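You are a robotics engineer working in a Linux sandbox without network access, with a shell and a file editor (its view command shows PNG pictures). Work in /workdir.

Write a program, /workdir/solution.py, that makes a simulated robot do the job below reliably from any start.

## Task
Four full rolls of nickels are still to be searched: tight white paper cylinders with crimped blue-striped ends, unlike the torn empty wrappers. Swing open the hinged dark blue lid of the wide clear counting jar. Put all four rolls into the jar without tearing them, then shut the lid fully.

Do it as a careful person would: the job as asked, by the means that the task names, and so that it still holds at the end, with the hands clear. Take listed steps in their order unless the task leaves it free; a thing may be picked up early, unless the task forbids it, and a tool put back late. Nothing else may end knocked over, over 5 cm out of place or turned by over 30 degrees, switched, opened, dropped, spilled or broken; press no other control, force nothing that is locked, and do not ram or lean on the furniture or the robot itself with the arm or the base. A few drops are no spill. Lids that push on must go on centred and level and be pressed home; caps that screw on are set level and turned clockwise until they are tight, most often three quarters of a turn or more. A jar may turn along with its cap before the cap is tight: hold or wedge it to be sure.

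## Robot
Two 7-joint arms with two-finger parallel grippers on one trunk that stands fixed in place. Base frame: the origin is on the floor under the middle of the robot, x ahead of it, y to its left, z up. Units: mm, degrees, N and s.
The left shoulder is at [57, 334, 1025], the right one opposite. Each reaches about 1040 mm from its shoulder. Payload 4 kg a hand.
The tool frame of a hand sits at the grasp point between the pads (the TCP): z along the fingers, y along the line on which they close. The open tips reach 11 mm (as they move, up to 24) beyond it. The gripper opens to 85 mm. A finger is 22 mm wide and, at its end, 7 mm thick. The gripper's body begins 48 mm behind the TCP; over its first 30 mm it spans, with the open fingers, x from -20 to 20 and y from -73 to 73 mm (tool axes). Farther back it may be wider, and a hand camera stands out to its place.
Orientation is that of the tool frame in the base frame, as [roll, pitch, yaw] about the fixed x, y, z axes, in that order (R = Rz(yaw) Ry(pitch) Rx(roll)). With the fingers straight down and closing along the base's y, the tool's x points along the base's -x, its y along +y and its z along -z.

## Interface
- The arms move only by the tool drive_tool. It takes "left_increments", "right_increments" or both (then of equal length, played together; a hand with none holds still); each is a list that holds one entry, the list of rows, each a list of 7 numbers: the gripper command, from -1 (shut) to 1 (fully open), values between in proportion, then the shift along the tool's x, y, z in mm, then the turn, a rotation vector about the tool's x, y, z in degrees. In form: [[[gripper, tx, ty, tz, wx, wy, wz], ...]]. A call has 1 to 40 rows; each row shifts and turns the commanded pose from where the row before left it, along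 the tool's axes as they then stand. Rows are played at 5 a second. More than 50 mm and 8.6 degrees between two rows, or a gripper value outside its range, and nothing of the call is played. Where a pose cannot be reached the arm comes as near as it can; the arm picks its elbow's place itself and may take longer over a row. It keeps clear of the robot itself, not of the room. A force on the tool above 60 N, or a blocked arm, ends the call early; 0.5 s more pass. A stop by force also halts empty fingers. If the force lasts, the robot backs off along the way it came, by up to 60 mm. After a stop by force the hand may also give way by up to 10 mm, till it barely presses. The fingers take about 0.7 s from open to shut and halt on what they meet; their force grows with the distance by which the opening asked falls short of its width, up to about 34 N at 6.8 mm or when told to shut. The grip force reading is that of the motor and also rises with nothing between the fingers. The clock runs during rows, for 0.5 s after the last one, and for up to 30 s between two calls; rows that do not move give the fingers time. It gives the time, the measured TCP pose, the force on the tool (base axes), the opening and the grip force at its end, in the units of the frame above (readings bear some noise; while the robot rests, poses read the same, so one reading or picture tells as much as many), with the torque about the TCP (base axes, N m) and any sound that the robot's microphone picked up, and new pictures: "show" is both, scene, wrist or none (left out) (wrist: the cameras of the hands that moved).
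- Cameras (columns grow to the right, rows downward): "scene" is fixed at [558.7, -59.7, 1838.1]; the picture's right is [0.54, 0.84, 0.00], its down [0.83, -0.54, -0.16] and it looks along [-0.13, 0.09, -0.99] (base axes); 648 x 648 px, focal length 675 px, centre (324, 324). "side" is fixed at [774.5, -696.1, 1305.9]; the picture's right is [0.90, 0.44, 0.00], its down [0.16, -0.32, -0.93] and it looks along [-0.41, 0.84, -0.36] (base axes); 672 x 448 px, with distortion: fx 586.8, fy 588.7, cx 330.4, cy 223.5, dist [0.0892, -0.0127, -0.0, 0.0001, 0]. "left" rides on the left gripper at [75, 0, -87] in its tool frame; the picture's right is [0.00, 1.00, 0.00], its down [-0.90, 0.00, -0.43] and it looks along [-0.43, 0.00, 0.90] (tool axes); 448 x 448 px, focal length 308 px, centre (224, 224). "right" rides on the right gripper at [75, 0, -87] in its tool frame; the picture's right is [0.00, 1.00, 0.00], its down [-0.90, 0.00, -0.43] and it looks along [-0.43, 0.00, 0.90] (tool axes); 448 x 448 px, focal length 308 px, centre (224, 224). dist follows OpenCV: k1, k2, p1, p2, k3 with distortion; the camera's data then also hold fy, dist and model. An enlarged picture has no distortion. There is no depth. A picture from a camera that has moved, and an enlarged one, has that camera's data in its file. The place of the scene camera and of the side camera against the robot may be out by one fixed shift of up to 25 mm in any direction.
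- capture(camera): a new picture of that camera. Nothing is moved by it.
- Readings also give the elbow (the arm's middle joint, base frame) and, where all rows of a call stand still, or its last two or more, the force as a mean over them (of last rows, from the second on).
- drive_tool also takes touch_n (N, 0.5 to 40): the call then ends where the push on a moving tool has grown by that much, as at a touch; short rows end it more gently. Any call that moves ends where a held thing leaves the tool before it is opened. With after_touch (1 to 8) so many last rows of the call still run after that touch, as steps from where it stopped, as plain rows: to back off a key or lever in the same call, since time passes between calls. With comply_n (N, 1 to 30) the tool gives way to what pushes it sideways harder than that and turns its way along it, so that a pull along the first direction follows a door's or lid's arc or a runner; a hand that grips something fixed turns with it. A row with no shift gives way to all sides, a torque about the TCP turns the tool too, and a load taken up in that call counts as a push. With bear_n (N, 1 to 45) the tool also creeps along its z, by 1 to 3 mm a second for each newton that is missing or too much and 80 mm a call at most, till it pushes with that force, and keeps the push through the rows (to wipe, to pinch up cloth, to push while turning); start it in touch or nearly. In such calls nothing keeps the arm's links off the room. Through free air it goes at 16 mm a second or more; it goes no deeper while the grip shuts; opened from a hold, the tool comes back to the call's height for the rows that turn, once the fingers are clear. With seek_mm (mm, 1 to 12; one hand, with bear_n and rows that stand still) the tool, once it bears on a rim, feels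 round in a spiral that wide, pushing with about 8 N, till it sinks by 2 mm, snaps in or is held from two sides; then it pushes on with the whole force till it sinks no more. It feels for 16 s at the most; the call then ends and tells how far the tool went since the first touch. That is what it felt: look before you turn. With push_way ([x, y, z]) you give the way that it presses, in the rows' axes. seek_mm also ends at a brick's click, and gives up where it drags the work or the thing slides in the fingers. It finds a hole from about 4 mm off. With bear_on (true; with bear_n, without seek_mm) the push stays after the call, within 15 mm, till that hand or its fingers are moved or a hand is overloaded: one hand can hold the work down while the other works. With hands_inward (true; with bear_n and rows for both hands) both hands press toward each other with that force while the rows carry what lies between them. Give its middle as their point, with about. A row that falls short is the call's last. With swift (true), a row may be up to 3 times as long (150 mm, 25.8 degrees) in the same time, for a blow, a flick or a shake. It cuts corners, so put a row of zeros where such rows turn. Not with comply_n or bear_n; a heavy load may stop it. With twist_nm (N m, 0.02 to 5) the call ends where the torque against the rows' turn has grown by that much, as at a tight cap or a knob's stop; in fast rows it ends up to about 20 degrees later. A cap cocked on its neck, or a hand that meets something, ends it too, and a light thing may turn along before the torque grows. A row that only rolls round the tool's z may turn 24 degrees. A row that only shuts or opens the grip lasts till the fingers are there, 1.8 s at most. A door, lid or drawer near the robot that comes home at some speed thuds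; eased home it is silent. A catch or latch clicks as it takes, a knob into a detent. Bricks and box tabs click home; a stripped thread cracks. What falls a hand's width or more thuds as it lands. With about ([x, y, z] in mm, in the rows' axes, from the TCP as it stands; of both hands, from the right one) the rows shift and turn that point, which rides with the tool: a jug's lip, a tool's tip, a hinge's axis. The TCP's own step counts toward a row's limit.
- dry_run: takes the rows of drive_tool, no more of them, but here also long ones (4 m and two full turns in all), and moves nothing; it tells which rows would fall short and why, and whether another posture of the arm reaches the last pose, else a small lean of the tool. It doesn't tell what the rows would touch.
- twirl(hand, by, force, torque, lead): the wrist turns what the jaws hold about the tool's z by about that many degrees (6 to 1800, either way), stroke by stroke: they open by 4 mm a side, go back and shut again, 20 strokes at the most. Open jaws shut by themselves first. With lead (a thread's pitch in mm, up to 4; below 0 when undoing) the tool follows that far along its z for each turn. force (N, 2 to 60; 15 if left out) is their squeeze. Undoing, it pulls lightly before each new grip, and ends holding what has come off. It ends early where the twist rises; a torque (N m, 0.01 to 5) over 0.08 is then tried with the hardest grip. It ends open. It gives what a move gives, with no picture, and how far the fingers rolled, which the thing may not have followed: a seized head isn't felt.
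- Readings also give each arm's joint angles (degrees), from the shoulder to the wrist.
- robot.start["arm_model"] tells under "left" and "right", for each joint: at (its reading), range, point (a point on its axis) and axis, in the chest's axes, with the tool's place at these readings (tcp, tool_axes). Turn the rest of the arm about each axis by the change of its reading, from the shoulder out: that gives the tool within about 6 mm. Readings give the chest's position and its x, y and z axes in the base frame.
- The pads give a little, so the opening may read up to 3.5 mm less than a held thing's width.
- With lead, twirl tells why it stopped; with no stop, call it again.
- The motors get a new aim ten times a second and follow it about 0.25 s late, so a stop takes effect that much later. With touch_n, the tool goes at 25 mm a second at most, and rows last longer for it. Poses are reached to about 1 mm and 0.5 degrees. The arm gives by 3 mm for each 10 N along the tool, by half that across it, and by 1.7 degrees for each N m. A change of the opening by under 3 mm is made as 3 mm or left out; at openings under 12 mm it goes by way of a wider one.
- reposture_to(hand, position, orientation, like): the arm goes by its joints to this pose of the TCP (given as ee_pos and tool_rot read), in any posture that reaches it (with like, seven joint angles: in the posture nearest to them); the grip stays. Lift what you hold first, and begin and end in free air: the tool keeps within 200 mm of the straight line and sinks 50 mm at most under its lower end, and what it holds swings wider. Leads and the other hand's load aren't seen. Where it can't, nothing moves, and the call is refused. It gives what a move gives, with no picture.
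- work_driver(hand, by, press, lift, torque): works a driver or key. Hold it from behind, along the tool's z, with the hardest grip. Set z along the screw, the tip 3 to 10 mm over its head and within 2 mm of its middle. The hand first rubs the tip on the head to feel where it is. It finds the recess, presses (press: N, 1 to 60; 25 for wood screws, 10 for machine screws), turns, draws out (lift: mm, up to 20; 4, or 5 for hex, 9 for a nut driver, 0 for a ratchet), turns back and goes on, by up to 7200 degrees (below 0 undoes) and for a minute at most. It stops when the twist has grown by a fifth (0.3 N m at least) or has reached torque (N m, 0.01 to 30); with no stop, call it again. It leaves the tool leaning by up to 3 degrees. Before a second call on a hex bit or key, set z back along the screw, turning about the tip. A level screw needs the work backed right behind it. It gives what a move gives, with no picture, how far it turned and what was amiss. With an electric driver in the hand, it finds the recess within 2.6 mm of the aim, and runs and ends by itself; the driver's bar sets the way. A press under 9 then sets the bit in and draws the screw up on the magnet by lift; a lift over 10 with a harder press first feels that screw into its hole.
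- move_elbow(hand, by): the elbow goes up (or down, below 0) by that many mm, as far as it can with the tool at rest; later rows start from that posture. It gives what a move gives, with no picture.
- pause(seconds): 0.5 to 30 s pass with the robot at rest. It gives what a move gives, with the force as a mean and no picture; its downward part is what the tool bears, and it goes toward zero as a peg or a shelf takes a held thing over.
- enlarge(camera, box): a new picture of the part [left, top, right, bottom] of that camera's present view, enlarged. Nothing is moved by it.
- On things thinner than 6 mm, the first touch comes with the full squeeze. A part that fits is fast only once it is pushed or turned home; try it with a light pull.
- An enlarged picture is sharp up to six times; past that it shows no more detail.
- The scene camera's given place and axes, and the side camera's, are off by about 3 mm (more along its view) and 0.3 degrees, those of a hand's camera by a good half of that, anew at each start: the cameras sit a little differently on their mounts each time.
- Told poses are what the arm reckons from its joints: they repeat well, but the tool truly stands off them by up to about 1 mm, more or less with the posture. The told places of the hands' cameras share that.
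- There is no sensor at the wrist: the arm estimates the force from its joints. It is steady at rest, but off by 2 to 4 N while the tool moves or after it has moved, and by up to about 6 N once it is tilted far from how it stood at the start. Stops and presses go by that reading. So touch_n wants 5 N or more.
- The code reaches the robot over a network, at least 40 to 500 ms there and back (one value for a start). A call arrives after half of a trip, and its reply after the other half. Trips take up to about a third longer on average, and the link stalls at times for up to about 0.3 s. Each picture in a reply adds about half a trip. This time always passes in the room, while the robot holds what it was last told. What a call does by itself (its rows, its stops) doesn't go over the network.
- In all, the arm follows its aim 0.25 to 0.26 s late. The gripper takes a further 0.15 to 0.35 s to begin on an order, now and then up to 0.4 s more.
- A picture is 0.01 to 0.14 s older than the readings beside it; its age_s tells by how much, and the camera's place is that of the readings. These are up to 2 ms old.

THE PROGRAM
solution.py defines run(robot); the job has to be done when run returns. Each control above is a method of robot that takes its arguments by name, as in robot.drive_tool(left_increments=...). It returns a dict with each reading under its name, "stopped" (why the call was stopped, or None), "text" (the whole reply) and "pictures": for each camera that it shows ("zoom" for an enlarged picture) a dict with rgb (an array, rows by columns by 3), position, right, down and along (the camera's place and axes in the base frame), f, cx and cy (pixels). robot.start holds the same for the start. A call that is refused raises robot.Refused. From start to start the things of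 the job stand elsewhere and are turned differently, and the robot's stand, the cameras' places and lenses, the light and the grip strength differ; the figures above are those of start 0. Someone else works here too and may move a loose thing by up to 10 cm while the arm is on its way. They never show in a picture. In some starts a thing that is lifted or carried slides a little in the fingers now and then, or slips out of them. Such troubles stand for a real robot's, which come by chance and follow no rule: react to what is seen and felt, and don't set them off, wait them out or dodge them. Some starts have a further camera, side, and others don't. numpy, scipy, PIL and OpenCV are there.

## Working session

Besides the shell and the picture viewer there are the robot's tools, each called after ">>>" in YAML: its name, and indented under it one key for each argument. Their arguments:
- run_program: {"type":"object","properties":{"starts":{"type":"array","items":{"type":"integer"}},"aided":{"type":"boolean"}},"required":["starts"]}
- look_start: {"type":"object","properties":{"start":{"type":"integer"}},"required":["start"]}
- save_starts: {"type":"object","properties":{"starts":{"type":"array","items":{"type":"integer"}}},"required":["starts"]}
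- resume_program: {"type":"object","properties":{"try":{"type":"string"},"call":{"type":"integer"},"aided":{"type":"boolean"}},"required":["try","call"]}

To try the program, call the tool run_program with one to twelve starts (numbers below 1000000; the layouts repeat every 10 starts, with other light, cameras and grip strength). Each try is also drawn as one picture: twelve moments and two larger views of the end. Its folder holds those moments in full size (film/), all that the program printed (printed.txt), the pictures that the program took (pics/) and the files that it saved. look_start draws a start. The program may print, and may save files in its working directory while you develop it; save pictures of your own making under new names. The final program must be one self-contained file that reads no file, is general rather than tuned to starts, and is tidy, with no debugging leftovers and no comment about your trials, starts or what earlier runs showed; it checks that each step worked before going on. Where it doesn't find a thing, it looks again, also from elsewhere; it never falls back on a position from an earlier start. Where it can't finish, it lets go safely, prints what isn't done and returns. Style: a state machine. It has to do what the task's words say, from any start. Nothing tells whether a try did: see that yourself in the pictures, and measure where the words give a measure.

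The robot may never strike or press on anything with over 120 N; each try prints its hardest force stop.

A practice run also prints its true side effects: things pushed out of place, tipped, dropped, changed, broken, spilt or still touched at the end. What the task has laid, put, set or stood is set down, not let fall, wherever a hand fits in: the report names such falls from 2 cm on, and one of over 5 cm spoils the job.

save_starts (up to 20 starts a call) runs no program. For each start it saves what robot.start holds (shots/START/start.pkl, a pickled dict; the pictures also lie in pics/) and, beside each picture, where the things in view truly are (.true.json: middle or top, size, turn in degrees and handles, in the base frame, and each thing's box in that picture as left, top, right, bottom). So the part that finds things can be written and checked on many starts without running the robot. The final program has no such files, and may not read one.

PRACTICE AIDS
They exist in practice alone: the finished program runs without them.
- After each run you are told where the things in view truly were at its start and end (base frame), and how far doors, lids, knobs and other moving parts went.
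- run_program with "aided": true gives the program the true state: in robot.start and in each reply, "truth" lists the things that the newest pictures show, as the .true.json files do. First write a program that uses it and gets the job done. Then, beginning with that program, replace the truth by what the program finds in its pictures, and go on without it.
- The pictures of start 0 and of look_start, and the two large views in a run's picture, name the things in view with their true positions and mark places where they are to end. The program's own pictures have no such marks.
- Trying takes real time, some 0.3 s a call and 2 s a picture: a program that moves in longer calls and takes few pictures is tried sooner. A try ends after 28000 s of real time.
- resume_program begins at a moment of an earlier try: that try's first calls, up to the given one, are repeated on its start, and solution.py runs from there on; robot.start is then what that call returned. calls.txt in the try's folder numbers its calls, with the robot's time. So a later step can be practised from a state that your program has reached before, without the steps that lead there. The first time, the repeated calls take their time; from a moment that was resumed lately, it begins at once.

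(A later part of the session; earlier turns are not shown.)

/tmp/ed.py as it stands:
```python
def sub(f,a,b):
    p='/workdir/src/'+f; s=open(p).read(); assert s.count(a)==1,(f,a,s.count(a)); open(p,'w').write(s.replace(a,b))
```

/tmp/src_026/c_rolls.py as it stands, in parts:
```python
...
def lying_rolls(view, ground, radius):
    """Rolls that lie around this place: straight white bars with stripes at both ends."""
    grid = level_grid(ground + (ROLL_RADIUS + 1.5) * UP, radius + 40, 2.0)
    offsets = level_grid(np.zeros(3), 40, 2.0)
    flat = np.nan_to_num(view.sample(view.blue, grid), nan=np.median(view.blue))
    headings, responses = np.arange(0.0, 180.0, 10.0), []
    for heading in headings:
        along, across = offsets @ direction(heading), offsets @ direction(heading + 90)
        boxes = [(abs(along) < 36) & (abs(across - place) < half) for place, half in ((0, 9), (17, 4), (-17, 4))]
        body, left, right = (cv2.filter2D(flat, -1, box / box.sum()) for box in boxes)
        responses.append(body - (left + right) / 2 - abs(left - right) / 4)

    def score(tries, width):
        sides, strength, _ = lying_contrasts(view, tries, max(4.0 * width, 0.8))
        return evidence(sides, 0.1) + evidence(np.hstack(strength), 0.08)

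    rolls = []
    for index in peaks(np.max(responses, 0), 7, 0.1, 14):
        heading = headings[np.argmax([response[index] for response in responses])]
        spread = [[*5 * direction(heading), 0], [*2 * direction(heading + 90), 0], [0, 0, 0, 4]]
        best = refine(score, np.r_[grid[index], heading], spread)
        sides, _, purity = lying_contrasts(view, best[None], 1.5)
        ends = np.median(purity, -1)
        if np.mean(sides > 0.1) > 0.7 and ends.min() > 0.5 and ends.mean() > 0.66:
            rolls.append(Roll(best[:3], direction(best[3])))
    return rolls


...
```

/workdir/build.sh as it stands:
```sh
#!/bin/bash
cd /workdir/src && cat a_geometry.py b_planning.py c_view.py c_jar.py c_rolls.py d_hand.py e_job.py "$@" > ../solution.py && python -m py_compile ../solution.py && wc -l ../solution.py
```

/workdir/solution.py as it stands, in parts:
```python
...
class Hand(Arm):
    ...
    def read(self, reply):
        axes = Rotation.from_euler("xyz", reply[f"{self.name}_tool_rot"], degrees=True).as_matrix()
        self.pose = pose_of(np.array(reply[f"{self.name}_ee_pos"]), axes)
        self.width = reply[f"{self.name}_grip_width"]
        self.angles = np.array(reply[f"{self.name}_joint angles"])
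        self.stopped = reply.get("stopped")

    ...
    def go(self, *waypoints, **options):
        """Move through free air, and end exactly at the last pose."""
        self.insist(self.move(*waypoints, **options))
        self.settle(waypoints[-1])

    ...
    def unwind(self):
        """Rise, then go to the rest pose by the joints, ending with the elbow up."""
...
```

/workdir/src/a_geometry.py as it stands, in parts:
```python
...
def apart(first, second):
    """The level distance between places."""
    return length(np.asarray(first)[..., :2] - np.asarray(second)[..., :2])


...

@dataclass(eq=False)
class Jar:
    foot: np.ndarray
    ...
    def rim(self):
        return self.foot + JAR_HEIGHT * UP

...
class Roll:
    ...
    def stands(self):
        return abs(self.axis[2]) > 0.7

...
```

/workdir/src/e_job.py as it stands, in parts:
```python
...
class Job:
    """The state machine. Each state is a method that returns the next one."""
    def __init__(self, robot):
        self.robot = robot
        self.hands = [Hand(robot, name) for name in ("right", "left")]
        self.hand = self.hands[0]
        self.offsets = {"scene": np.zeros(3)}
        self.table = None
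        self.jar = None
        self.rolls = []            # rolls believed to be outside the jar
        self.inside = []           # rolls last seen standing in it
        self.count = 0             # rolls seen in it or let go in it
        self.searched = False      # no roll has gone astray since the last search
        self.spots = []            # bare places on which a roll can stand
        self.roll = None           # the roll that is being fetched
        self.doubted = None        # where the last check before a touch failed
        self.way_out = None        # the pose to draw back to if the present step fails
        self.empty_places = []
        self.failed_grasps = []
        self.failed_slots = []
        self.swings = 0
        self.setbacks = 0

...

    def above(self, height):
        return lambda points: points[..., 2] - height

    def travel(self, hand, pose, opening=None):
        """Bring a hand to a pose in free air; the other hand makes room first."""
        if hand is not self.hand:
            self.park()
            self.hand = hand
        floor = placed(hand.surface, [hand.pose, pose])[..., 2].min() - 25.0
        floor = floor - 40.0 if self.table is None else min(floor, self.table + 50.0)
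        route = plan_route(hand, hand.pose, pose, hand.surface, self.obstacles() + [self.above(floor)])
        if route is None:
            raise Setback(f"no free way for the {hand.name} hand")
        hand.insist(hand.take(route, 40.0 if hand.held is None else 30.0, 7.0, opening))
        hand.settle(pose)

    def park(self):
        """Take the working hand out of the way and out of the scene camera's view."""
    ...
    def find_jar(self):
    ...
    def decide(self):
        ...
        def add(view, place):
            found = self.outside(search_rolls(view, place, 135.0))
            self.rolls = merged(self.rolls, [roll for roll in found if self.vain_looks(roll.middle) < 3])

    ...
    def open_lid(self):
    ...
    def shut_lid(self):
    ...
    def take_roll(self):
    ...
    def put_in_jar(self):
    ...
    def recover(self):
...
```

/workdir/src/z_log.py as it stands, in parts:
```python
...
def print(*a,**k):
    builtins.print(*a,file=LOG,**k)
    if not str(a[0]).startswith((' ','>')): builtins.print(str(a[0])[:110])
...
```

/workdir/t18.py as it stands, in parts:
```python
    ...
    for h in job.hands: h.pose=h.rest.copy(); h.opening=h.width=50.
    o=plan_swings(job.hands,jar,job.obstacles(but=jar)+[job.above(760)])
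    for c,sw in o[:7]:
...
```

```bash
cd /workdir; for d in runs/027*; do echo == $d; grep -vE '^   (jar|rolls|STOP)|^> (inspect|choose|find|put_in|take_roll)' $d/log.txt | cut -c1-110; done
```

```text
== runs/027_start10
> get_ready 0 0 r dev 45 
   grasp right 0 [575.6  79.2 850.  -15.    0.  360. ] 50.0 0.0
> stand_up 35 61 r dev 13 
   grasp right 2 [700.1  80.3 793.2 -45.    0.3  -0.3] 50.0 0.4
   no place
   PRELUDE END 64
> open_lid 78 148 r dev 2 
   grasp right 2 [ 563.1 -154.   813.2   22.5  -39.   300. ] 50.0 0.4
   CHECK failed [ 554.6 -139.1  801.5] 
   grasp right 2 [ 563.2 -153.9  813.2   22.5  -39.   300. ] 50.0 0.4
   CHECK failed [ 554.6 -139.   801.5] goes on
> stand_up 116 233 r dev 17 
   grasp right 0 [628.4 -42.4 850.   -7.5  13.  300. ] 50.0 0.0
   grasp right 0 [579.8 194.  850.   -3.9 -14.5 435. ] 50.0 0.0
   grasp right 2 [699.9  79.5 793.2 -45.    0.5  -0.6] 50.0 0.3
> stand_up 190 377 r dev 24 
   FORE 193 [32. 41.] [  28.3 -113.2  -36.1]
   FORE 194 [32. 41.] [  28.3 -113.2  -36.1]
   grasp left 0 [644.5  52.  850.  -15.    0.  360. ] 50.0 0.7
   grasp right 2 [704.9 190.6 793.2 -45.    0.2  -0.3] 50.0 0.9
> stand_up 238 485 r dev 15 
   grasp right 0 [649.2 145.7 850.  -10.6 -10.6 405. ] 50.0 0.1
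> shut_lid 271 550 r dev 62 
> withdraw 288 586 r dev 4 
Done: all four rolls are in the jar and its lid is shut.
== runs/027_start13
> get_ready 0 0 r dev 2 
   grasp right 0 [477.7  33.4 848.1 -10.6  10.6 315. ] 50.0 0.1
> stand_up 34 63 r dev 10 
   grasp right 2 [600.6  28.9 791.4 -45.    0.2  -0.2] 50.0 0.5
   no place
   PRELUDE END 59
> open_lid 73 135 r dev 19 
   grasp right 2 [392.5  26.9 811.4 -22.5  39.  480. ] 50.0 0.4
> stand_up 100 198 r dev 32 
   grasp right 1 [429.7  58.4 848.1   0.   15.  450. ] 50.0 0.4
   cpu 16
   grasp right 0 [476.2 151.4 848.1 -13.    7.5 330. ] 50.0 0.0
   grasp right 8 [594.4  28.7 797.9 -12.    0.3 178.7] 50.0 1.7
> stand_up 172 361 r dev 58 
   grasp right 1 [557.4   6.9 848.1  13.   -7.5 330. ] 50.0 0.1
   grasp right 2 [606.2 139.5 791.4 -45.    0.2  -0.2] 50.0 0.3
   FORE 216 [50. 44.] [ 32.7 -22.5  -3. ]
   FORE 217 [49. 43.] [ 32.2 -22.6  -3.3]
> stand_up 219 460 r dev 11 
   grasp left 0 [545.9 127.7 848.1 -13.   -7.5 390. ] 50.0 0.8
> shut_lid 251 537 l dev 55 
   FORE 261 [312. 312.] [   5.5 -280.2 -176.3]
   FORE 262 [286. 286.] [ -22.3 -277.8 -183.1]
   FORE 263 [266. 266.] [ -24.6 -277.6 -183.7]
   FORE 264 [353. 353.] [ -37.1 -278.5 -187.9]
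> withdraw 268 579 r dev 110 [-60, -10, -94, 94, -4, 75, -35]
Done: all four rolls are in the jar and its lid is shut.
== runs/027_start3
> get_ready 0 0 r dev 29 
   grasp right 0 [473.9  33.1 848.2 -10.6  10.6 315. ] 50.0 0.1
> stand_up 33 64 r dev 9 
   grasp right 2 [596.7  29.9 791.4 -45.   -0.    0. ] 50.0 0.5
   no place
   PRELUDE END 60
> open_lid 74 138 r dev 18 
   grasp right 2 [384.5  26.  811.4 -22.5  39.  480. ] 50.0 0.5
> stand_up 101 204 r dev 32 
   grasp right 1 [437.6  77.6 848.2 -10.6  10.6 495. ] 50.0 0.1
   cpu 14
   grasp right 0 [472.5 152.2 848.2 -13.    7.5 330. ] 50.0 0.0
   grasp right 8 [ 590.2   31.2  798.   -12.    -0.1 -179.7] 50.0 1.8
> stand_up 175 372 r dev 59 
   grasp right 2 [521.2  84.8 791.4 -39.   22.4 -29.9] 50.0 0.2
> stand_up 195 419 r dev 13 
   grasp right 1 [528.5  68.3 848.2  10.6 -10.6 315. ] 50.0 0.1
   grasp right 2 [602.3 140.4 791.4 -45.   -0.    0. ] 50.0 0.3
   FORE 238 [47. 40.] [ 41.7 -28.7  -5.4]
   FORE 239 [47. 40.] [ 42.4 -29.3  -5.8]
> stand_up 240 511 r dev 14 
stand_up: the roll slipped out of the right hand
> recover 241 515 r dev 64 
   grasp right 2 [538.9 140.1 791.4 -44.    9.3 -11.9] 50.0 0.2
> stand_up 263 556 r dev 9 
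   grasp left 0 [518.  129.9 848.2 -13.   -7.5 390. ] 50.0 0.8
> shut_lid 298 638 l dev 58 
   FORE 307 [313. 313.] [  12.4 -288.3 -196.7]
   FORE 308 [287. 287.] [ -19.7 -284.9 -202.9]
   FORE 309 [266. 266.] [ -23.5 -285.7 -205.7]
   FORE 310 [267. 267.] [ -20.9 -285.4 -203.8]
   FORE 311 [354. 354.] [ -32.2 -287.1 -212. ]
> withdraw 316 682 r dev 77 
Done: all four rolls are in the jar and its lid is shut.
== runs/027_start4
> get_ready 0 0 r dev 105 [115, -27, 69, 88, 25, 101, 137]
   grasp right 0 [524.8 -19.3 848.3 -15.    0.  360. ] 50.0 0.0
> stand_up 30 56 r dev 14 
   grasp right 2 [650.  -18.9 791.5 -45.    0.1  -0.2] 50.0 0.7
   no place
   PRELUDE END 58
> open_lid 71 134 r dev 21 
   grasp right 2 [ 509.6 -132.9  811.5  -11.6   43.5  465. ] 50.0 0.4
   CHECK failed [ 514.1 -149.5  799.8] 
   grasp right 2 [ 509.8 -133.   811.5  -11.6   43.5  465. ] 50.0 0.4
   CHECK failed [ 514.2 -149.6  799.8] goes on
> stand_up 109 220 r dev 32 
   grasp right 1 [ 554.8 -107.4  848.3   -3.9   14.5  465. ] 50.0 0.1
   cpu 23
   grasp right 0 [525.3 103.5 848.3 -13.    7.5 330. ] 50.0 0.0
   grasp right 2 [652.1 -19.1 791.5 -45.   -0.1   0.2] 50.0 0.7
> stand_up 177 381 r dev 20 
   grasp right 0 [590.7 -11.6 848.3 -13.    7.5 330. ] 50.0 0.0
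   grasp right 2 [655.1  91.8 791.5 -45.   -0.3   0.4] 50.0 0.3
> stand_up 221 474 r dev 7 
   FORE 223 [44. 51.] [  40.9 -127.3  -55.4]
   FORE 224 [44. 51.] [  40.9 -127.3  -55.4]
   grasp right 1 [598.5  80.6 848.3   3.9 -14.5 285. ] 50.0 0.2
> shut_lid 254 544 r dev 77 
   FORE 262 [307. 307.] [-108.5 -244.4 -163.4]
   FORE 263 [283. 283.] [-129.9 -232.9 -165.6]
   FORE 264 [262. 262.] [-131.6 -231.7 -166.5]
   FORE 265 [261. 261.] [-130.6 -232.1 -164.9]
   FORE 266 [345. 345.] [-140.  -221.7 -160.8]
   FORE 267 [345. 345.] [-142.7 -222.5 -161.6]
> withdraw 272 582 r dev 119 [-91, 9, -119, 100, 14, 74, -29]
Done: all four rolls are in the jar and its lid is shut.
```

```bash
cd /workdir; grep -A14 'grasp right 8' runs/027_start3/log.txt | cut -c1-190; cat > src/z_behind.py <<'EOF'

_bl=Job.behind_lid
def behind_lid(self,roll):
    """test only: pretend that the first lying roll is behind the lid, from the start or once the lid was open"""
    late=int(self.jar.foot[0])//20%2==0
    self.was_open=getattr(self,'was_open',False) or self.jar.is_open
    if not hasattr(self,'victim'): self.victim=min((r for r in self.rolls if not r.stands),key=lambda r:apart(r.middle,self.jar.foot)).middle; print('   late',late)
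    if not roll.stands and apart(roll.middle,self.victim)<20 and (self.was_open or not late): return True
    return _bl(self,roll)
Job.behind_lid=behind_lid
EOF
./build.sh z_log.py z_behind.py
```

```text
   grasp right 8 [ 590.2   31.2  798.   -12.    -0.1 -179.7] 50.0 1.8
> stand_up 175 372 r dev 59 
   STOP 179 stopped in row 27 (right hand): the force on the tool changed by as much as was asked; the commanded pose now lies on the row's line, as far along as the tool got
> choose_roll 181 396 r dev 3 
> inspect_roll 181 396 r dev 3 
   rolls [([613.0, 141.0], 'L'), ([531.0, 79.0], 'L')]
> take_roll 185 401 r dev 34 
   grasp right 2 [521.2  84.8 791.4 -39.   22.4 -29.9] 50.0 0.2
> stand_up 195 419 r dev 13 
   STOP 198 stopped in row 24 (right hand): the force on the tool changed by as much as was asked; the commanded pose now lies on the row's line, as far along as the tool got
> choose_roll 201 438 r dev 64 
> inspect_roll 201 438 r dev 64 
   rolls [([524.0, 73.0], 'S'), ([613.0, 141.0], 'L')]
> take_roll 205 444 r dev 51 
   grasp right 1 [528.5  68.3 848.2  10.6 -10.6 315. ] 50.0 0.1
1646 ../solution.py
```

>>> run_program:
  starts: [5,7,8,9,11,14]
  aided: true

```text
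start 5: the program ran to its end; ended at 461 s after 235 calls; force stops 0; side effects: none; picture: runs/028_start5/film.png
truly, at the start (base frame, mm): counting jar lid middle [487.0, -31.0, 897.0], turned to -0.0 degrees (shut 0.0, open 110.0); nickel roll middle [710.0, 31.0, 774.0], turned -90.0 degrees; counting jar middle [487.0, -32.0, 825.0], turned 165.0 degrees; nickel roll middle [715.0, 141.0, 774.0], turned -90.0 degrees; nickel roll middle [580.0, 30.0, 800.0], turned -90.0 degrees; nickel roll middle [580.0, 150.0, 800.0], turned -90.0 degrees; jar reset button middle [479.0, -61.0, 904.0], slid to -0.0 (shut 0.0, open 2.0); crimped wrapper end middle [580.0, 30.0, 833.0], turned -90.0 degrees
truly, at the end (base frame, mm): counting jar lid middle [487.0, -31.0, 897.0], turned to -0.0 degrees (shut 0.0, open 110.0); nickel roll middle [468.0, -44.0, 804.0], turned -160.0 degrees; counting jar middle [487.0, -32.0, 825.0], turned 165.0 degrees; nickel roll middle [477.0, -15.0, 804.0], turned -46.0 degrees; nickel roll middle [509.0, -22.0, 804.0], turned -90.0 degrees; nickel roll middle [497.0, -50.0, 804.0], turned 179.0 degrees
truly, parts that move: counting jar lid turns from 0 (shut) to 110 (open) degrees: -0 at the start, -0 to 110 on the way, -0 at the end; jar reset button slides from 0 (shut) to 2 (open) mm: -0 at the start, -0 to -0 on the way, -0 at the end; right coin feeler slides from 0 (shut) to 5 (open) mm: -0 at the start, -0 to -0 on the way, -0 at the end; left coin feeler slides from 0 (shut) to 5 (open) mm: -0 at the start, -0 to -0 on the way, -0 at the end; small loupe lens turns from 0 (shut) to -170 (open) degrees: -0 at the start, -0 to -0 on the way, -0 at the end
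Done: all four rolls are in the jar and its lid is shut.

start 7: the program ran to its end; ended at 452 s after 231 calls; force stops 0; side effects: none; picture: runs/028_start7/film.png
truly, at the start (base frame, mm): counting jar lid middle [508.0, -67.0, 897.0], turned to -0.0 degrees (shut 0.0, open 110.0); nickel roll middle [710.0, 31.0, 774.0], turned -90.0 degrees; counting jar middle [507.0, -67.0, 825.0], turned 118.0 degrees; nickel roll middle [715.0, 141.0, 774.0], turned -90.0 degrees; nickel roll middle [580.0, 30.0, 800.0], turned -90.0 degrees; nickel roll middle [580.0, 150.0, 800.0], turned -90.0 degrees; jar reset button middle [480.0, -81.0, 904.0], slid to -0.0 (shut 0.0, open 2.0); crimped wrapper end middle [580.0, 150.0, 833.0], turned -90.0 degrees
truly, at the end (base frame, mm): counting jar lid middle [508.0, -67.0, 897.0], turned to -0.0 degrees (shut 0.0, open 110.0); nickel roll middle [516.0, -42.0, 804.0], turned -88.0 degrees; counting jar middle [507.0, -67.0, 825.0], turned 118.0 degrees; nickel roll middle [486.0, -60.0, 804.0], turned 114.0 degrees; nickel roll middle [529.0, -74.0, 804.0], turned -45.0 degrees; nickel roll middle [500.0, -87.0, 804.0], turned 135.0 degrees
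truly, parts that move: counting jar lid turns from 0 (shut) to 110 (open) degrees: -0 at the start, -0 to 110 on the way, -0 at the end; jar reset button slides from 0 (shut) to 2 (open) mm: -0 at the start, -0 to -0 on the way, -0 at the end; right coin feeler slides from 0 (shut) to 5 (open) mm: -0 at the start, -0 to -0 on the way, -0 at the end; left coin feeler slides from 0 (shut) to 5 (open) mm: -0 at the start, -0 to -0 on the way, -0 at the end; small loupe lens turns from 0 (shut) to -170 (open) degrees: -0 at the start, -0 to -0 on the way, -0 at the end
stand_up: the roll slipped out of the right hand
Done: all four rolls are in the jar and its lid is shut.

start 8: the program ran to its end; ended at 468 s after 233 calls; force stops 0; side effects: none; picture: runs/028_start8/film.png
truly, at the start (base frame, mm): counting jar lid middle [536.0, -217.0, 897.0], turned to -0.0 degrees (shut 0.0, open 110.0); nickel roll middle [660.0, 31.0, 774.0], turned -90.0 degrees; counting jar middle [536.0, -218.0, 825.0], turned 173.0 degrees; nickel roll middle [665.0, 141.0, 774.0], turned -90.0 degrees; nickel roll middle [530.0, 30.0, 800.0], turned -90.0 degrees; nickel roll middle [530.0, 150.0, 800.0], turned -90.0 degrees; crimped wrapper end middle [530.0, 150.0, 833.0], turned -90.0 degrees; crimped wrapper end middle [530.0, 30.0, 833.0], turned -90.0 degrees; jar reset button middle [533.0, -248.0, 904.0], slid to -0.0 (shut 0.0, open 2.0); crimped wrapper end middle [627.0, 31.0, 774.0], turned -90.0 degrees; crimped wrapper end middle [632.0, 141.0, 774.0], turned -90.0 degrees
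truly, at the end (base frame, mm): counting jar lid middle [536.0, -217.0, 897.0], turned to -0.0 degrees (shut 0.0, open 110.0); nickel roll middle [551.0, -236.0, 804.0], turned -130.0 degrees; counting jar middle [536.0, -218.0, 825.0], turned 173.0 degrees; nickel roll middle [520.0, -231.0, 804.0], turned -45.0 degrees; nickel roll middle [522.0, -200.0, 804.0], turned 44.0 degrees; nickel roll middle [553.0, -204.0, 804.0], turned -135.0 degrees; jar reset button middle [532.0, -248.0, 904.0], slid to -0.0 (shut 0.0, open 2.0); right coin feeler middle [525.0, -217.0, 895.0], slid to -0.0 (shut 0.0, open 5.0); left coin feeler middle [547.0, -220.0, 895.0], slid to -0.0 (shut 0.0, open 5.0); crimped wrapper end middle [520.0, -231.0, 837.0], turned -45.0 degrees; crimped wrapper end middle [551.0, -236.0, 837.0], turned -130.0 degrees
truly, parts that move: counting jar lid turns from 0 (shut) to 110 (open) degrees: -0 at the start, -0 to 110 on the way, -0 at the end; jar reset button slides from 0 (shut) to 2 (open) mm: -0 at the start, -0 to -0 on the way, -0 at the end; right coin feeler slides from 0 (shut) to 5 (open) mm: -0 at the start, -0 to -0 on the way, -0 at the end; left coin feeler slides from 0 (shut) to 5 (open) mm: -0 at the start, -0 to -0 on the way, -0 at the end
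Done: all four rolls are in the jar and its lid is shut.

start 9: the program ran to its end; ended at 480 s after 253 calls; force stops 0; side effects: none; picture: runs/028_start9/film.png
truly, at the start (base frame, mm): counting jar lid middle [487.0, -18.0, 897.0], turned to -0.0 degrees (shut 0.0, open 110.0); nickel roll middle [660.0, 81.0, 774.0], turned -90.0 degrees; counting jar middle [488.0, -19.0, 825.0], turned -146.0 degrees; nickel roll middle [665.0, 191.0, 774.0], turned -90.0 degrees; nickel roll middle [530.0, 80.0, 800.0], turned -90.0 degrees; nickel roll middle [530.0, 200.0, 800.0], turned -90.0 degrees; jar reset button middle [505.0, -44.0, 904.0], slid to -0.0 (shut 0.0, open 2.0); crimped wrapper end middle [530.0, 200.0, 833.0], turned -90.0 degrees; crimped wrapper end middle [530.0, 80.0, 833.0], turned -90.0 degrees
truly, at the end (base frame, mm): counting jar lid middle [488.0, -19.0, 897.0], turned to -0.0 degrees (shut 0.0, open 110.0); nickel roll middle [483.0, -42.0, 804.0], turned 64.0 degrees; counting jar middle [489.0, -20.0, 825.0], turned -147.0 degrees; nickel roll middle [467.0, -15.0, 804.0], turned -119.0 degrees; nickel roll middle [495.0, 4.0, 804.0], turned -75.0 degrees; nickel roll middle [510.0, -23.0, 804.0], turned -165.0 degrees
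truly, parts that move: counting jar lid turns from 0 (shut) to 110 (open) degrees: -0 at the start, -0 to 110 on the way, -0 at the end; jar reset button slides from 0 (shut) to 2 (open) mm: -0 at the start, -0 to -0 on the way, -0 at the end; right coin feeler slides from 0 (shut) to 5 (open) mm: -0 at the start, -0 to -0 on the way, -0 at the end; left coin feeler slides from 0 (shut) to 5 (open) mm: -0 at the start, -0 to -0 on the way, -0 at the end
take_roll: the roll slipped out of the right hand
Done: all four rolls are in the jar and its lid is shut.

start 11: the program ran to its end; ended at 474 s after 228 calls; force stops 0; side effects: none; picture: runs/028_start11/film.png
truly, at the start (base frame, mm): counting jar lid middle [444.0, -137.0, 897.0], turned to -0.0 degrees (shut 0.0, open 110.0); nickel roll middle [660.0, -19.0, 774.0], turned -90.0 degrees; counting jar middle [444.0, -138.0, 825.0], turned -162.0 degrees; nickel roll middle [665.0, 91.0, 774.0], turned -90.0 degrees; nickel roll middle [530.0, -20.0, 800.0], turned -90.0 degrees; nickel roll middle [530.0, 100.0, 800.0], turned -90.0 degrees; jar reset button middle [453.0, -166.0, 904.0], slid to -0.0 (shut 0.0, open 2.0); crimped wrapper end middle [530.0, -20.0, 833.0], turned -90.0 degrees; crimped wrapper end middle [530.0, 100.0, 833.0], turned -90.0 degrees
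truly, at the end (base frame, mm): counting jar lid middle [444.0, -137.0, 897.0], turned to -0.0 degrees (shut 0.0, open 110.0); nickel roll middle [434.0, -158.0, 804.0], turned -61.0 degrees; counting jar middle [444.0, -138.0, 825.0], turned -161.0 degrees; nickel roll middle [454.0, -118.0, 804.0], turned -87.0 degrees; nickel roll middle [464.0, -150.0, 804.0], turned -120.0 degrees; nickel roll middle [420.0, -129.0, 804.0], turned 92.0 degrees; jar reset button middle [453.0, -167.0, 904.0], slid to -0.0 (shut 0.0, open 2.0)
truly, parts that move: counting jar lid turns from 0 (shut) to 110 (open) degrees: -0 at the start, -0 to 110 on the way, -0 at the end; jar reset button slides from 0 (shut) to 2 (open) mm: -0 at the start, -0 to -0 on the way, -0 at the end; right coin feeler slides from 0 (shut) to 5 (open) mm: -0 at the start, -0 to -0 on the way, -0 at the end; left coin feeler slides from 0 (shut) to 5 (open) mm: -0 at the start, -0 to -0 on the way, -0 at the end
Done: all four rolls are in the jar and its lid is shut.

start 14: the program ran to its end; ended at 466 s after 232 calls; force stops 0; side effects: none; picture: runs/028_start14/film.png
truly, at the start (base frame, mm): counting jar lid middle [454.0, -236.0, 897.0], turned to -0.0 degrees (shut 0.0, open 110.0); nickel roll middle [660.0, -19.0, 774.0], turned -90.0 degrees; counting jar middle [455.0, -235.0, 825.0], turned -33.0 degrees; nickel roll middle [665.0, 91.0, 774.0], turned -90.0 degrees; nickel roll middle [530.0, -20.0, 800.0], turned -90.0 degrees; nickel roll middle [530.0, 100.0, 800.0], turned -90.0 degrees; jar reset button middle [471.0, -210.0, 904.0], slid to -0.0 (shut 0.0, open 2.0); crimped wrapper end middle [530.0, 100.0, 833.0], turned -90.0 degrees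; crimped wrapper end middle [530.0, -20.0, 833.0], turned -90.0 degrees
truly, at the end (base frame, mm): counting jar lid middle [455.0, -236.0, 897.0], turned to -0.0 degrees (shut 0.0, open 110.0); nickel roll middle [434.0, -239.0, 804.0], turned -130.0 degrees; counting jar middle [456.0, -235.0, 825.0], turned -34.0 degrees; nickel roll middle [450.0, -210.0, 804.0], turned -31.0 degrees; nickel roll middle [461.0, -260.0, 804.0], turned -137.0 degrees; nickel roll middle [480.0, -230.0, 804.0], turned -46.0 degrees; right coin feeler middle [465.0, -241.0, 895.0], slid to -0.0 (shut 0.0, open 5.0); left coin feeler middle [446.0, -228.0, 895.0], slid to -0.0 (shut 0.0, open 5.0); jar reset button middle [472.0, -210.0, 904.0], slid to -0.0 (shut 0.0, open 2.0); crimped wrapper end middle [461.0, -260.0, 837.0], turned -137.0 degrees; crimped wrapper end middle [434.0, -239.0, 838.0], turned -130.0 degrees; crimped wrapper end middle [480.0, -230.0, 837.0], turned -46.0 degrees; crimped wrapper end middle [450.0, -210.0, 837.0], turned -31.0 degrees
truly, parts that move: counting jar lid turns from 0 (shut) to 110 (open) degrees: -0 at the start, -0 to 110 on the way, -0 at the end; jar reset button slides from 0 (shut) to 2 (open) mm: -0 at the start, -0 to -0 on the way, -0 at the end; left coin feeler slides from 0 (shut) to 5 (open) mm: -0 at the start, -0 to -0 on the way, -0 at the end; right coin feeler slides from 0 (shut) to 5 (open) mm: -0 at the start, -0 to -0 on the way, -0 at the end
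Done: all four rolls are in the jar and its lid is shut.
```

```bash
cd /workdir; for d in runs/028*; do echo == $d $(grep -E '^> (open|shut|stand_up|put_in|recover)|grasp|late|HEARD|CHECK|DRY|REACH' $d/log.txt | awk '{ if ($1=="grasp") printf "%s%s ", substr($2,1,1),$3; else if ($1==">") printf "%s ", $2; else printf "[%s %s] ",$1,$2 }'); done; f=/tmp/p1.txt; echo $(grep -c ' ok ' $f) $(grep -c 'Not done' $f); grep -E '\[[a-zN]|UNWIND|NOLOOK|gap [0-9]/|\(F' $f | cut -c1-250 | uniq
```

```text
== runs/028_start11 [late True] open_lid r0 put_in_jar r0 put_in_jar r2 stand_up r0 put_in_jar shut_lid r2 stand_up open_lid r1 put_in_jar shut_lid
== runs/028_start14 [late True] open_lid r0 put_in_jar r0 put_in_jar r2 stand_up r0 put_in_jar shut_lid r2 stand_up open_lid r1 put_in_jar shut_lid
== runs/028_start5 [late True] open_lid l0 put_in_jar l0 put_in_jar r2 stand_up r0 put_in_jar shut_lid l6 stand_up open_lid l0 put_in_jar shut_lid
== runs/028_start7 [late False] r8 stand_up open_lid l0 put_in_jar l0 put_in_jar l0 put_in_jar r2 stand_up recover l2 stand_up r0 put_in_jar shut_lid
== runs/028_start8 [late True] open_lid r0 put_in_jar r0 put_in_jar r2 stand_up r1 put_in_jar shut_lid r2 stand_up open_lid r1 put_in_jar shut_lid
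== runs/028_start9 [late True] open_lid r0 put_in_jar r0 put_in_jar r2 stand_up r0 recover r0 put_in_jar shut_lid r3 stand_up open_lid r0 put_in_jar shut_lid
72 0
480 30 [ 474. -172.] 177 openr r0:0 r0:0 r2:0 r0:0 r2:0 (F12) (F19) (F19) r0:0 shutr ok 12s routes 2 max 1 fore 12
 [take_roll: no free way for the right hand] r7:1 r0:0 r2:0 r1:0 shutl ok 87s routes 73 max 39 fore 57
530 80 [404. -24.] 170 openl l0:0 l1:0 r2:1 (gap 9/19) r0:0 r2:0 r0:0 shutl ok 51s routes 39 max 33 fore 52
```

```bash
cd /workdir; pkill -f t16.py; ./build.sh; python -m pyflakes solution.py 2>&1 | head; awk 'length>112 {print FILENAME": "FNR": "length}' solution.py; python - <<'EOF'
import ast,re,collections
s=open('/workdir/solution.py').read(); t=ast.parse(s)
names=set()
for n in ast.walk(t):
    if isinstance(n,(ast.FunctionDef,ast.ClassDef)): names.add(n.name)
    if isinstance(n,ast.Name) and isinstance(n.ctx,ast.Store): names.add(n.id)
    if isinstance(n,ast.Attribute) and isinstance(n.ctx,ast.Store): names.add(n.attr)
loads=collections.Counter()
for n in ast.walk(t):
    if isinstance(n,ast.Name) and isinstance(n.ctx,ast.Load): loads[n.id]+=1
    if isinstance(n,ast.Attribute) and isinstance(n.ctx,ast.Load): loads[n.attr]+=1
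print([n for n in names if not loads[n]])
for f in ast.walk(t):
    if isinstance(f,ast.FunctionDef):
        st={n.id for n in ast.walk(f) if isinstance(n,ast.Name) and isinstance(n.ctx,ast.Store)}|{a.arg for a in f.args.args}
        ld={n.id for n in ast.walk(f) if isinstance(n,ast.Name) and isinstance(n.ctx,ast.Load)}
        if st-ld-{'_'}: print(f.name,st-ld-{'_'})
EOF
sed -n '/^    def get_ready/,$p' src/e_job.py
```

```text
1576 ../solution.py
python3.13: No module named pyflakes
solution.py: 905: 113
solution.py: 1499: 113
['_']
above {'self'}
    def get_ready(self):
        """Calibrate each hand's camera on its own fingers, and clear the view of the table."""
        for hand in self.hands:
            self.offsets[hand.name] = np.zeros(3)
            self.offsets[hand.name] = camera_offset(self.capture(hand.name), hand.pose, hand.width)
        for hand in self.hands:
            hand.unwind()
        return self.find_jar

    def find_jar(self):
        tables = self.hand.trunk[2] + TABLE_LEVELS if self.table is None else [self.table]
        if self.hand.held is None:
            self.park()
        jar = search_jar(self.capture("scene"), tables)
        for place in self.places_in_reach(max(tables) + JAR_HEIGHT):
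            if jar is None and self.look_at(place, 320.0):
                jar = search_jar(self.hand_view(), tables)
        if jar is None:
            raise Setback("the jar is nowhere to be seen")
        self.jar = jar
        return self.inspect_jar

    def inspect_jar(self):
        """Measure the jar from above, and see how its lid stands and what is in it."""
        jar = self.sight_jar()
        if jar is None:
            self.setbacks += 1
            return self.find_jar
        if apart(jar.foot, self.jar.foot) > 40.0:
            self.jar = jar
            return self.inspect_jar
        view = self.hand_view(jar.rim, 150.0)
        if self.table is None:
            jar = fit_jar(view, jar, rise=4.0)[0]
            self.table = jar.foot[2]
        swung = fit_jar(view, jar, swing=4.0)[0]
        self.jar = swung if LID_AJAR < swung.lid < LID_OPEN - LID_AJAR else fit_jar(view, jar)[0]
        self.rolls = self.outside(self.rolls)
        if self.jar.is_open:
            seen = standing_rolls(view, self.jar.foot + JAR_FLOOR * UP, JAR_BORE)
            self.inside = [roll for roll in seen if apart(roll.middle, self.jar.foot) < JAR_BORE]
            self.count = max(self.count, len(self.inside))
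        return self.decide

    def decide(self):
        if self.hand.held is not None:
            return self.put_in_jar if self.jar.is_open and self.hand.held in END_GRIPS else self.stand_up
        if len(self.inside) >= ROLL_COUNT:
            self.rolls = []
        elif not self.searched and len(self.inside) + len(self.rolls) < ROLL_COUNT:
            return self.find_rolls
        if self.rolls:
            return self.choose_roll
        if self.jar.is_open:
            return self.shut_lid
        return self.open_lid if self.jar.lid > LID_AJAR else None

    def find_rolls(self):
        """Search the table with the scene camera and then, if that is not enough, with a hand's."""
        def add(view, place):
            found = self.outside(search_rolls(view, place, 135.0))
            self.rolls = merged(self.rolls, [roll for roll in found if self.vain_looks(roll.middle) < 3])

        scene, self.rolls = self.overview(), []
        for place in self.places_in_reach(self.table):
            if len(self.inside) + len(self.rolls) < ROLL_COUNT and scene.shows(place, -100.0):
                add(self.close_up("scene", scene, place + 40 * UP, 145.0), place)
        for place in self.places_in_reach(self.table):
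            if self.count + len(self.rolls) < ROLL_COUNT and self.look_at(place, 400.0):
                add(self.hand_view(place + 40 * UP, 135.0), place)
        self.spots += bare_spots(scene, self.jar, self.rolls)
        self.searched = True
        return self.decide

    def open_lid(self):
        swing = self.choose_swing()
        hand = swing.arm
        self.travel(hand, swing.at_tab(self.jar)[0], TAB_OPENING)
        if not self.jar_in_place():
            self.swings -= 1
            return self.inspect_jar
        _, beside, under = swing.at_tab(self.jar)
        poses, openings = swing.rising(self.jar)
        hand.rehearse(beside, under, *poses[::2], swing.at_edge(self.jar)[0])
        self.way_out = beside
        hand.go(beside, step=10.0)
        hand.insist(hand.move(under, step=5.0, touch_n=8.0))
        hand.settle(under)
        self.jar = replace(self.jar, lid=LID_OPEN)
        self.swing_lid(poses, openings)
        hand.grip(GRASP_OPENINGS[0])
        hand.go(swing.at_edge(self.jar)[0])
        return self.confirm_swing(self.jar.lid)

    def shut_lid(self):
        swing = self.choose_swing()
        hand = swing.arm
        self.travel(hand, swing.at_edge(self.jar)[0], GRASP_OPENINGS[0])
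        if not self.jar_in_place():
            self.swings -= 1
            return self.inspect_jar
        above, astride = swing.at_edge(self.jar)
        poses, openings = swing.falling(self.jar)
        clear, beside, under = swing.at_tab(self.jar)
        hand.rehearse(astride, *poses[::2], under, beside, clear)
        self.way_out = above
        hand.go(astride, step=10.0)
        hand.grip(openings[0])
        self.swing_lid(poses, openings)
        self.jar = replace(self.jar, lid=0.0)
        hand.go(under, step=1.5)
        hand.go(beside, clear)
        return self.confirm_swing(self.jar.lid)

    def swing_lid(self, poses, openings):
        hand = self.hand
        ran = hand.follow(poses, openings)
        self.way_out = None if ran else backed_off(hand.pose, 60.0)
        hand.insist(ran)

    def confirm_swing(self, wanted):
        """Look whether the lid stands as it should now."""
        state = self.inspect_jar()
        if abs(self.jar.lid - wanted) <= (LID_OPEN - 95.0 if wanted else LID_AJAR):
            self.swings = 0
            return state
        raise Setback(f"the lid stands at {self.jar.lid:.0f} degrees")

    def choose_roll(self):
        """Standing rolls go first, the nearest to the jar; with the lid shut, only those behind it."""
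        def turn(roll):
            failures = sum(apart(pose, roll.middle) < 40 for pose in self.failed_grasps)
            return failures // 2, not roll.stands, apart(roll.middle, self.jar.foot)

        for roll in sorted(self.rolls, key=turn):
            if self.behind_lid(roll) != self.jar.is_open:
                self.roll = roll
                return self.inspect_roll
        return self.shut_lid if self.jar.is_open else self.open_lid

    def inspect_roll(self):
        """Measure the chosen roll from above."""
        place = self.roll.middle
        if not self.look_at(self.roll.top, 290.0, self.jar.distance, change_hands=self.vain_looks(place) > 0):
            self.failed_grasps.append(np.r_[place, 0, 0, 0])
            raise Setback("no camera gets over the roll")
        self.roll = self.sight_roll(self.hand_view(place, 125.0), 120.0)
        if self.roll is None:
            self.empty_places.append(place)
            self.searched = False
            return self.decide
        return self.take_roll if apart(self.roll.middle, place) < 50.0 else self.inspect_roll

    def take_roll(self):
        roll = self.roll
        self.failed_grasps.append(np.r_[roll.middle, 0, 0, 0])
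        grasp = self.choose_grasp(roll)
        hand, self.failed_grasps[-1] = grasp.arm, grasp.pose
        self.travel(hand, backed_off(grasp.pose, HOVER), grasp.opening)
        seen = self.sight_roll(self.hand_view(roll.middle, 80.0), 70.0)
        passed = seen is not None and apart(seen.middle, roll.middle) < 8.0 and abs(seen.axis @ roll.axis) > 0.98
        if not self.checked(passed, roll.middle):
            self.failed_grasps.pop()
            self.rolls = merged(self.rolls, [roll] if seen is None else [])
            return self.choose_roll
        roll = seen if passed else roll
        self.rolls = merged([roll], self.rolls)
        poses = grasp_poses(grasp.held, roll)
        pose, self.way_out = poses[pose_gaps(poses, grasp.pose).argmin()], hand.pose
        hand.rehearse(pose, shifted(pose, 25.0 * UP))
        hand.go(backed_off(pose, 50.0 if roll.stands else 35.0))
        if hand.move(pose, step=5.0, touch_n=8.0):
            hand.settle(pose)
        hand.insist(not hand.misses(pose))
        hand.grip(HOLD_OPENING)
        if not hand.holds:
            hand.grip(grasp.opening)
            raise Setback("the fingers did not shut on a roll")
        hand.held = grasp.held
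        self.rolls.remove(roll)
        self.failed_grasps.pop()
        if roll.stands:
            self.spots.append(np.r_[roll.middle[:2], self.table])
        hand.go(shifted(pose, 25.0 * UP), step=8.0)
        self.way_out = None
        return self.decide

    def stand_up(self):
        """Stand the held roll on a bare spot, from which it can be taken by its end."""
        hand = self.hand
        spots = self.standing_spots(hand.carried(), self.deposit_costs())
        _, pose = plan_standing(hand, hand.held, [(spot, min(cost, 50.0)) for spot, cost in spots],
                                self.obstacles(), self.table)
        if pose is None:
            raise Setback("there is no spot for the roll")
        self.travel(hand, shifted(pose, 40.0 * UP))
        self.way_out = backed_off(hand.pose, HOVER)
        hand.move(shifted(pose, -10.0 * UP), step=2.0, touch_n=6.0)
        self.rolls.append(standing_roll(np.r_[hand.carried().middle[:2], self.table]))
        hand.release(GRASP_OPENINGS[0])
        hand.go(backed_off(hand.pose, HOVER))
        self.way_out = None
        return self.choose_roll if self.jar.is_open else self.inspect_jar

    def put_in_jar(self):
        hand = self.hand
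        _, pose = plan_deposit(hand, hand.held, self.jar, self.inside, self.failed_slots)
        if pose is None:
            return self.stand_up
        foot = self.jar.foot
        self.travel(hand, shifted(pose, 130.0 * UP))
        if not self.jar_in_place():
            return self.inspect_jar
        pose = shifted(pose, self.jar.foot - foot)
        self.way_out = shifted(pose, 130.0 * UP)
        self.failed_slots.append(hand.carried().middle)
        hand.rehearse(self.way_out, pose)
        hand.settle(self.way_out)
        hand.move(pose, step=5.0, touch_n=7.0)
        if hand.holds and hand.misses(pose, 22.0):
            raise Setback("the roll met something on its way into the jar")
        self.count += 1
        hand.release(RELEASE_OPENING)
        hand.go(shifted(hand.pose, 70.0 * UP), step=12.0)
        self.way_out, self.failed_slots, self.searched = None, [], False
        return self.inspect_jar

    def recover(self):
        self.draw_back()
        if len(self.offsets) <= len(self.hands):
            return self.get_ready
        if self.hand.held is None or self.hand.twisted:
            self.park()
        return self.find_jar if self.table is None else self.inspect_jar


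def run(robot):
    Job(robot).run()
```

```bash
cd /workdir; cat > /tmp/e5.py <<'EOF'
import sys; sys.path.insert(0,'/tmp')
from ed import sub
sub('e_job.py','''    def above(self, height):
        return lambda points: points[..., 2] - height

''','')
p='/workdir/src/e_job.py'; s=open(p).read(); open(p,'w').write(s.replace('self.above(','above('))
sub('a_geometry.py','''@dataclass(eq=False)
class Jar:''','''def above(height):
    """The distance function of a level floor."""
    return lambda points: points[..., 2] - height


@dataclass(eq=False)
class Jar:''')
sub('e_job.py','''        for hand in self.hands:
            hand.unwind()
        return self.find_jar
''','''        for hand in reversed(self.hands):
            self.hand = hand
            hand.unwind()
        self.ready = True
        return self.find_jar
''')
sub('e_job.py','''        if len(self.offsets) <= len(self.hands):
            return self.get_ready
        if self.hand.held is None or self.hand.twisted:
            self.park()
''','''        if self.hand.held is None or self.hand.twisted:
            self.park()
        if not self.ready:
            return self.get_ready
''')
sub('e_job.py','''        self.table = None
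        self.jar = None
''','''        self.ready = False
        self.table = None
        self.jar = None
''')
sub('e_job.py','''        self.empty_places = []
        self.failed_grasps = []
        self.failed_slots = []
        self.swings = 0
''','''        self.empty_places = []     # where a roll was looked for in vain
        self.failed_grasps = []
        self.failed_slots = []
        self.swings = 0            # attempts at the present swing of the lid
''')
sub('e_job.py','''        passed = seen is not None and apart(seen.middle, roll.middle) < 8.0 and abs(seen.axis @ roll.axis) > 0.98
''','''        passed = (seen is not None and apart(seen.middle, roll.middle) < 8.0
                  and abs(seen.axis @ roll.axis) > 0.98)
''')
sub('e_job.py','''    def find_jar(self):
''','''    def find_jar(self):
        """Search for the jar with the scene camera and then, if it is not seen, with a hand's."""
''')
sub('e_job.py','''    def decide(self):
''','''    def decide(self):
        """Choose the next step from what is held, where the rolls are and how the lid stands."""
''')
sub('e_job.py','''    def open_lid(self):
''','''    def open_lid(self):
        """Catch the lid's tab between the fingers and swing the lid back to its stop."""
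''')
sub('e_job.py','''    def shut_lid(self):
''','''    def shut_lid(self):
        """Take the lid off its stop and lower it on a finger till it lies on the rim."""
''')
sub('e_job.py','''    def take_roll(self):
''','''    def take_roll(self):
        """Grasp the measured roll, after a last look from just above it, and lift it."""
''')
sub('e_job.py','''    def put_in_jar(self):
''','''    def put_in_jar(self):
        """Lower the held roll into a free quarter of the jar, as deep as the hand fits, and let go."""
''')
sub('e_job.py','''    def recover(self):
''','''    def recover(self):
        """Draw back from a step that failed, and look afresh."""
''')
sub('e_job.py','''        """Standing rolls go first, the nearest to the jar; with the lid shut, only those behind it."""
        def turn(roll):''','''        """Standing and near rolls go first. Those behind the lid are moved while it is shut."""
        def priority(roll):''')
sub('e_job.py','key=turn)','key=priority)')
sub('c_rolls.py','''        boxes = [(abs(along) < 36) & (abs(across - place) < half) for place, half in ((0, 9), (17, 4), (-17, 4))]
''','''        boxes = [(abs(along) < 36) & (abs(across - place) < half)
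                 for place, half in ((0, 9), (17, 4), (-17, 4))]
''')
EOF
python /tmp/e5.py; sed -i 's/job.above(/above(/' t1[678].py; ./build.sh; awk 'length>112' solution.py; grep -n '#' solution.py | grep -v -- '-----'; grep -nE 'open\(|pickle|truth|print\(' solution.py; cp solution.py /workdir/final_v1.py
```

```text
1590 ../solution.py
33:# The lid is measured from its hinge: along the lid, across it, and up from it.
55:TABLE_LEVELS = np.arange(-450.0, -100.0, 75.0)  # heights to try, from the chest
56:HEIGHT_DOUBT = np.array([-20.0, 20.0])  # heights to try, from one that another camera gave
57:RESTAND_COST = 12.0  # what standing a roll up and taking it anew counts for in planning
62:# A hand's camera in the tool's axes, and a line of sight that passes well clear of the fingers.
66:# The room that the forearm needs around its line; more toward the elbow, which may stray.
1097:        self.rolls = []            # rolls believed to be outside the jar
1098:        self.inside = []           # rolls last seen standing in it
1099:        self.count = 0             # rolls seen in it or let go in it
1100:        self.searched = False      # no roll has gone astray since the last search
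1101:        self.spots = []            # bare places on which a roll can stand
1102:        self.roll = None           # the roll that is being fetched
1103:        self.doubted = None        # where the last check before a touch failed
1104:        self.way_out = None        # the pose to draw back to if the present step fails
1105:        self.empty_places = []     # where a roll was looked for in vain
1108:        self.swings = 0            # attempts at the present swing of the lid
187:    def is_open(self):
1117:                print(f"{state.__name__}: {setback}")
1177:                print(f"{step.__name__}: {setback}")
1189:            print("Not done: the jar was not found.")
1191:            print("Done: all four rolls are in the jar and its lid is shut.")
1193:            print(f"Not done: {self.count} of {ROLL_COUNT} rolls are known to be in the jar,"
```

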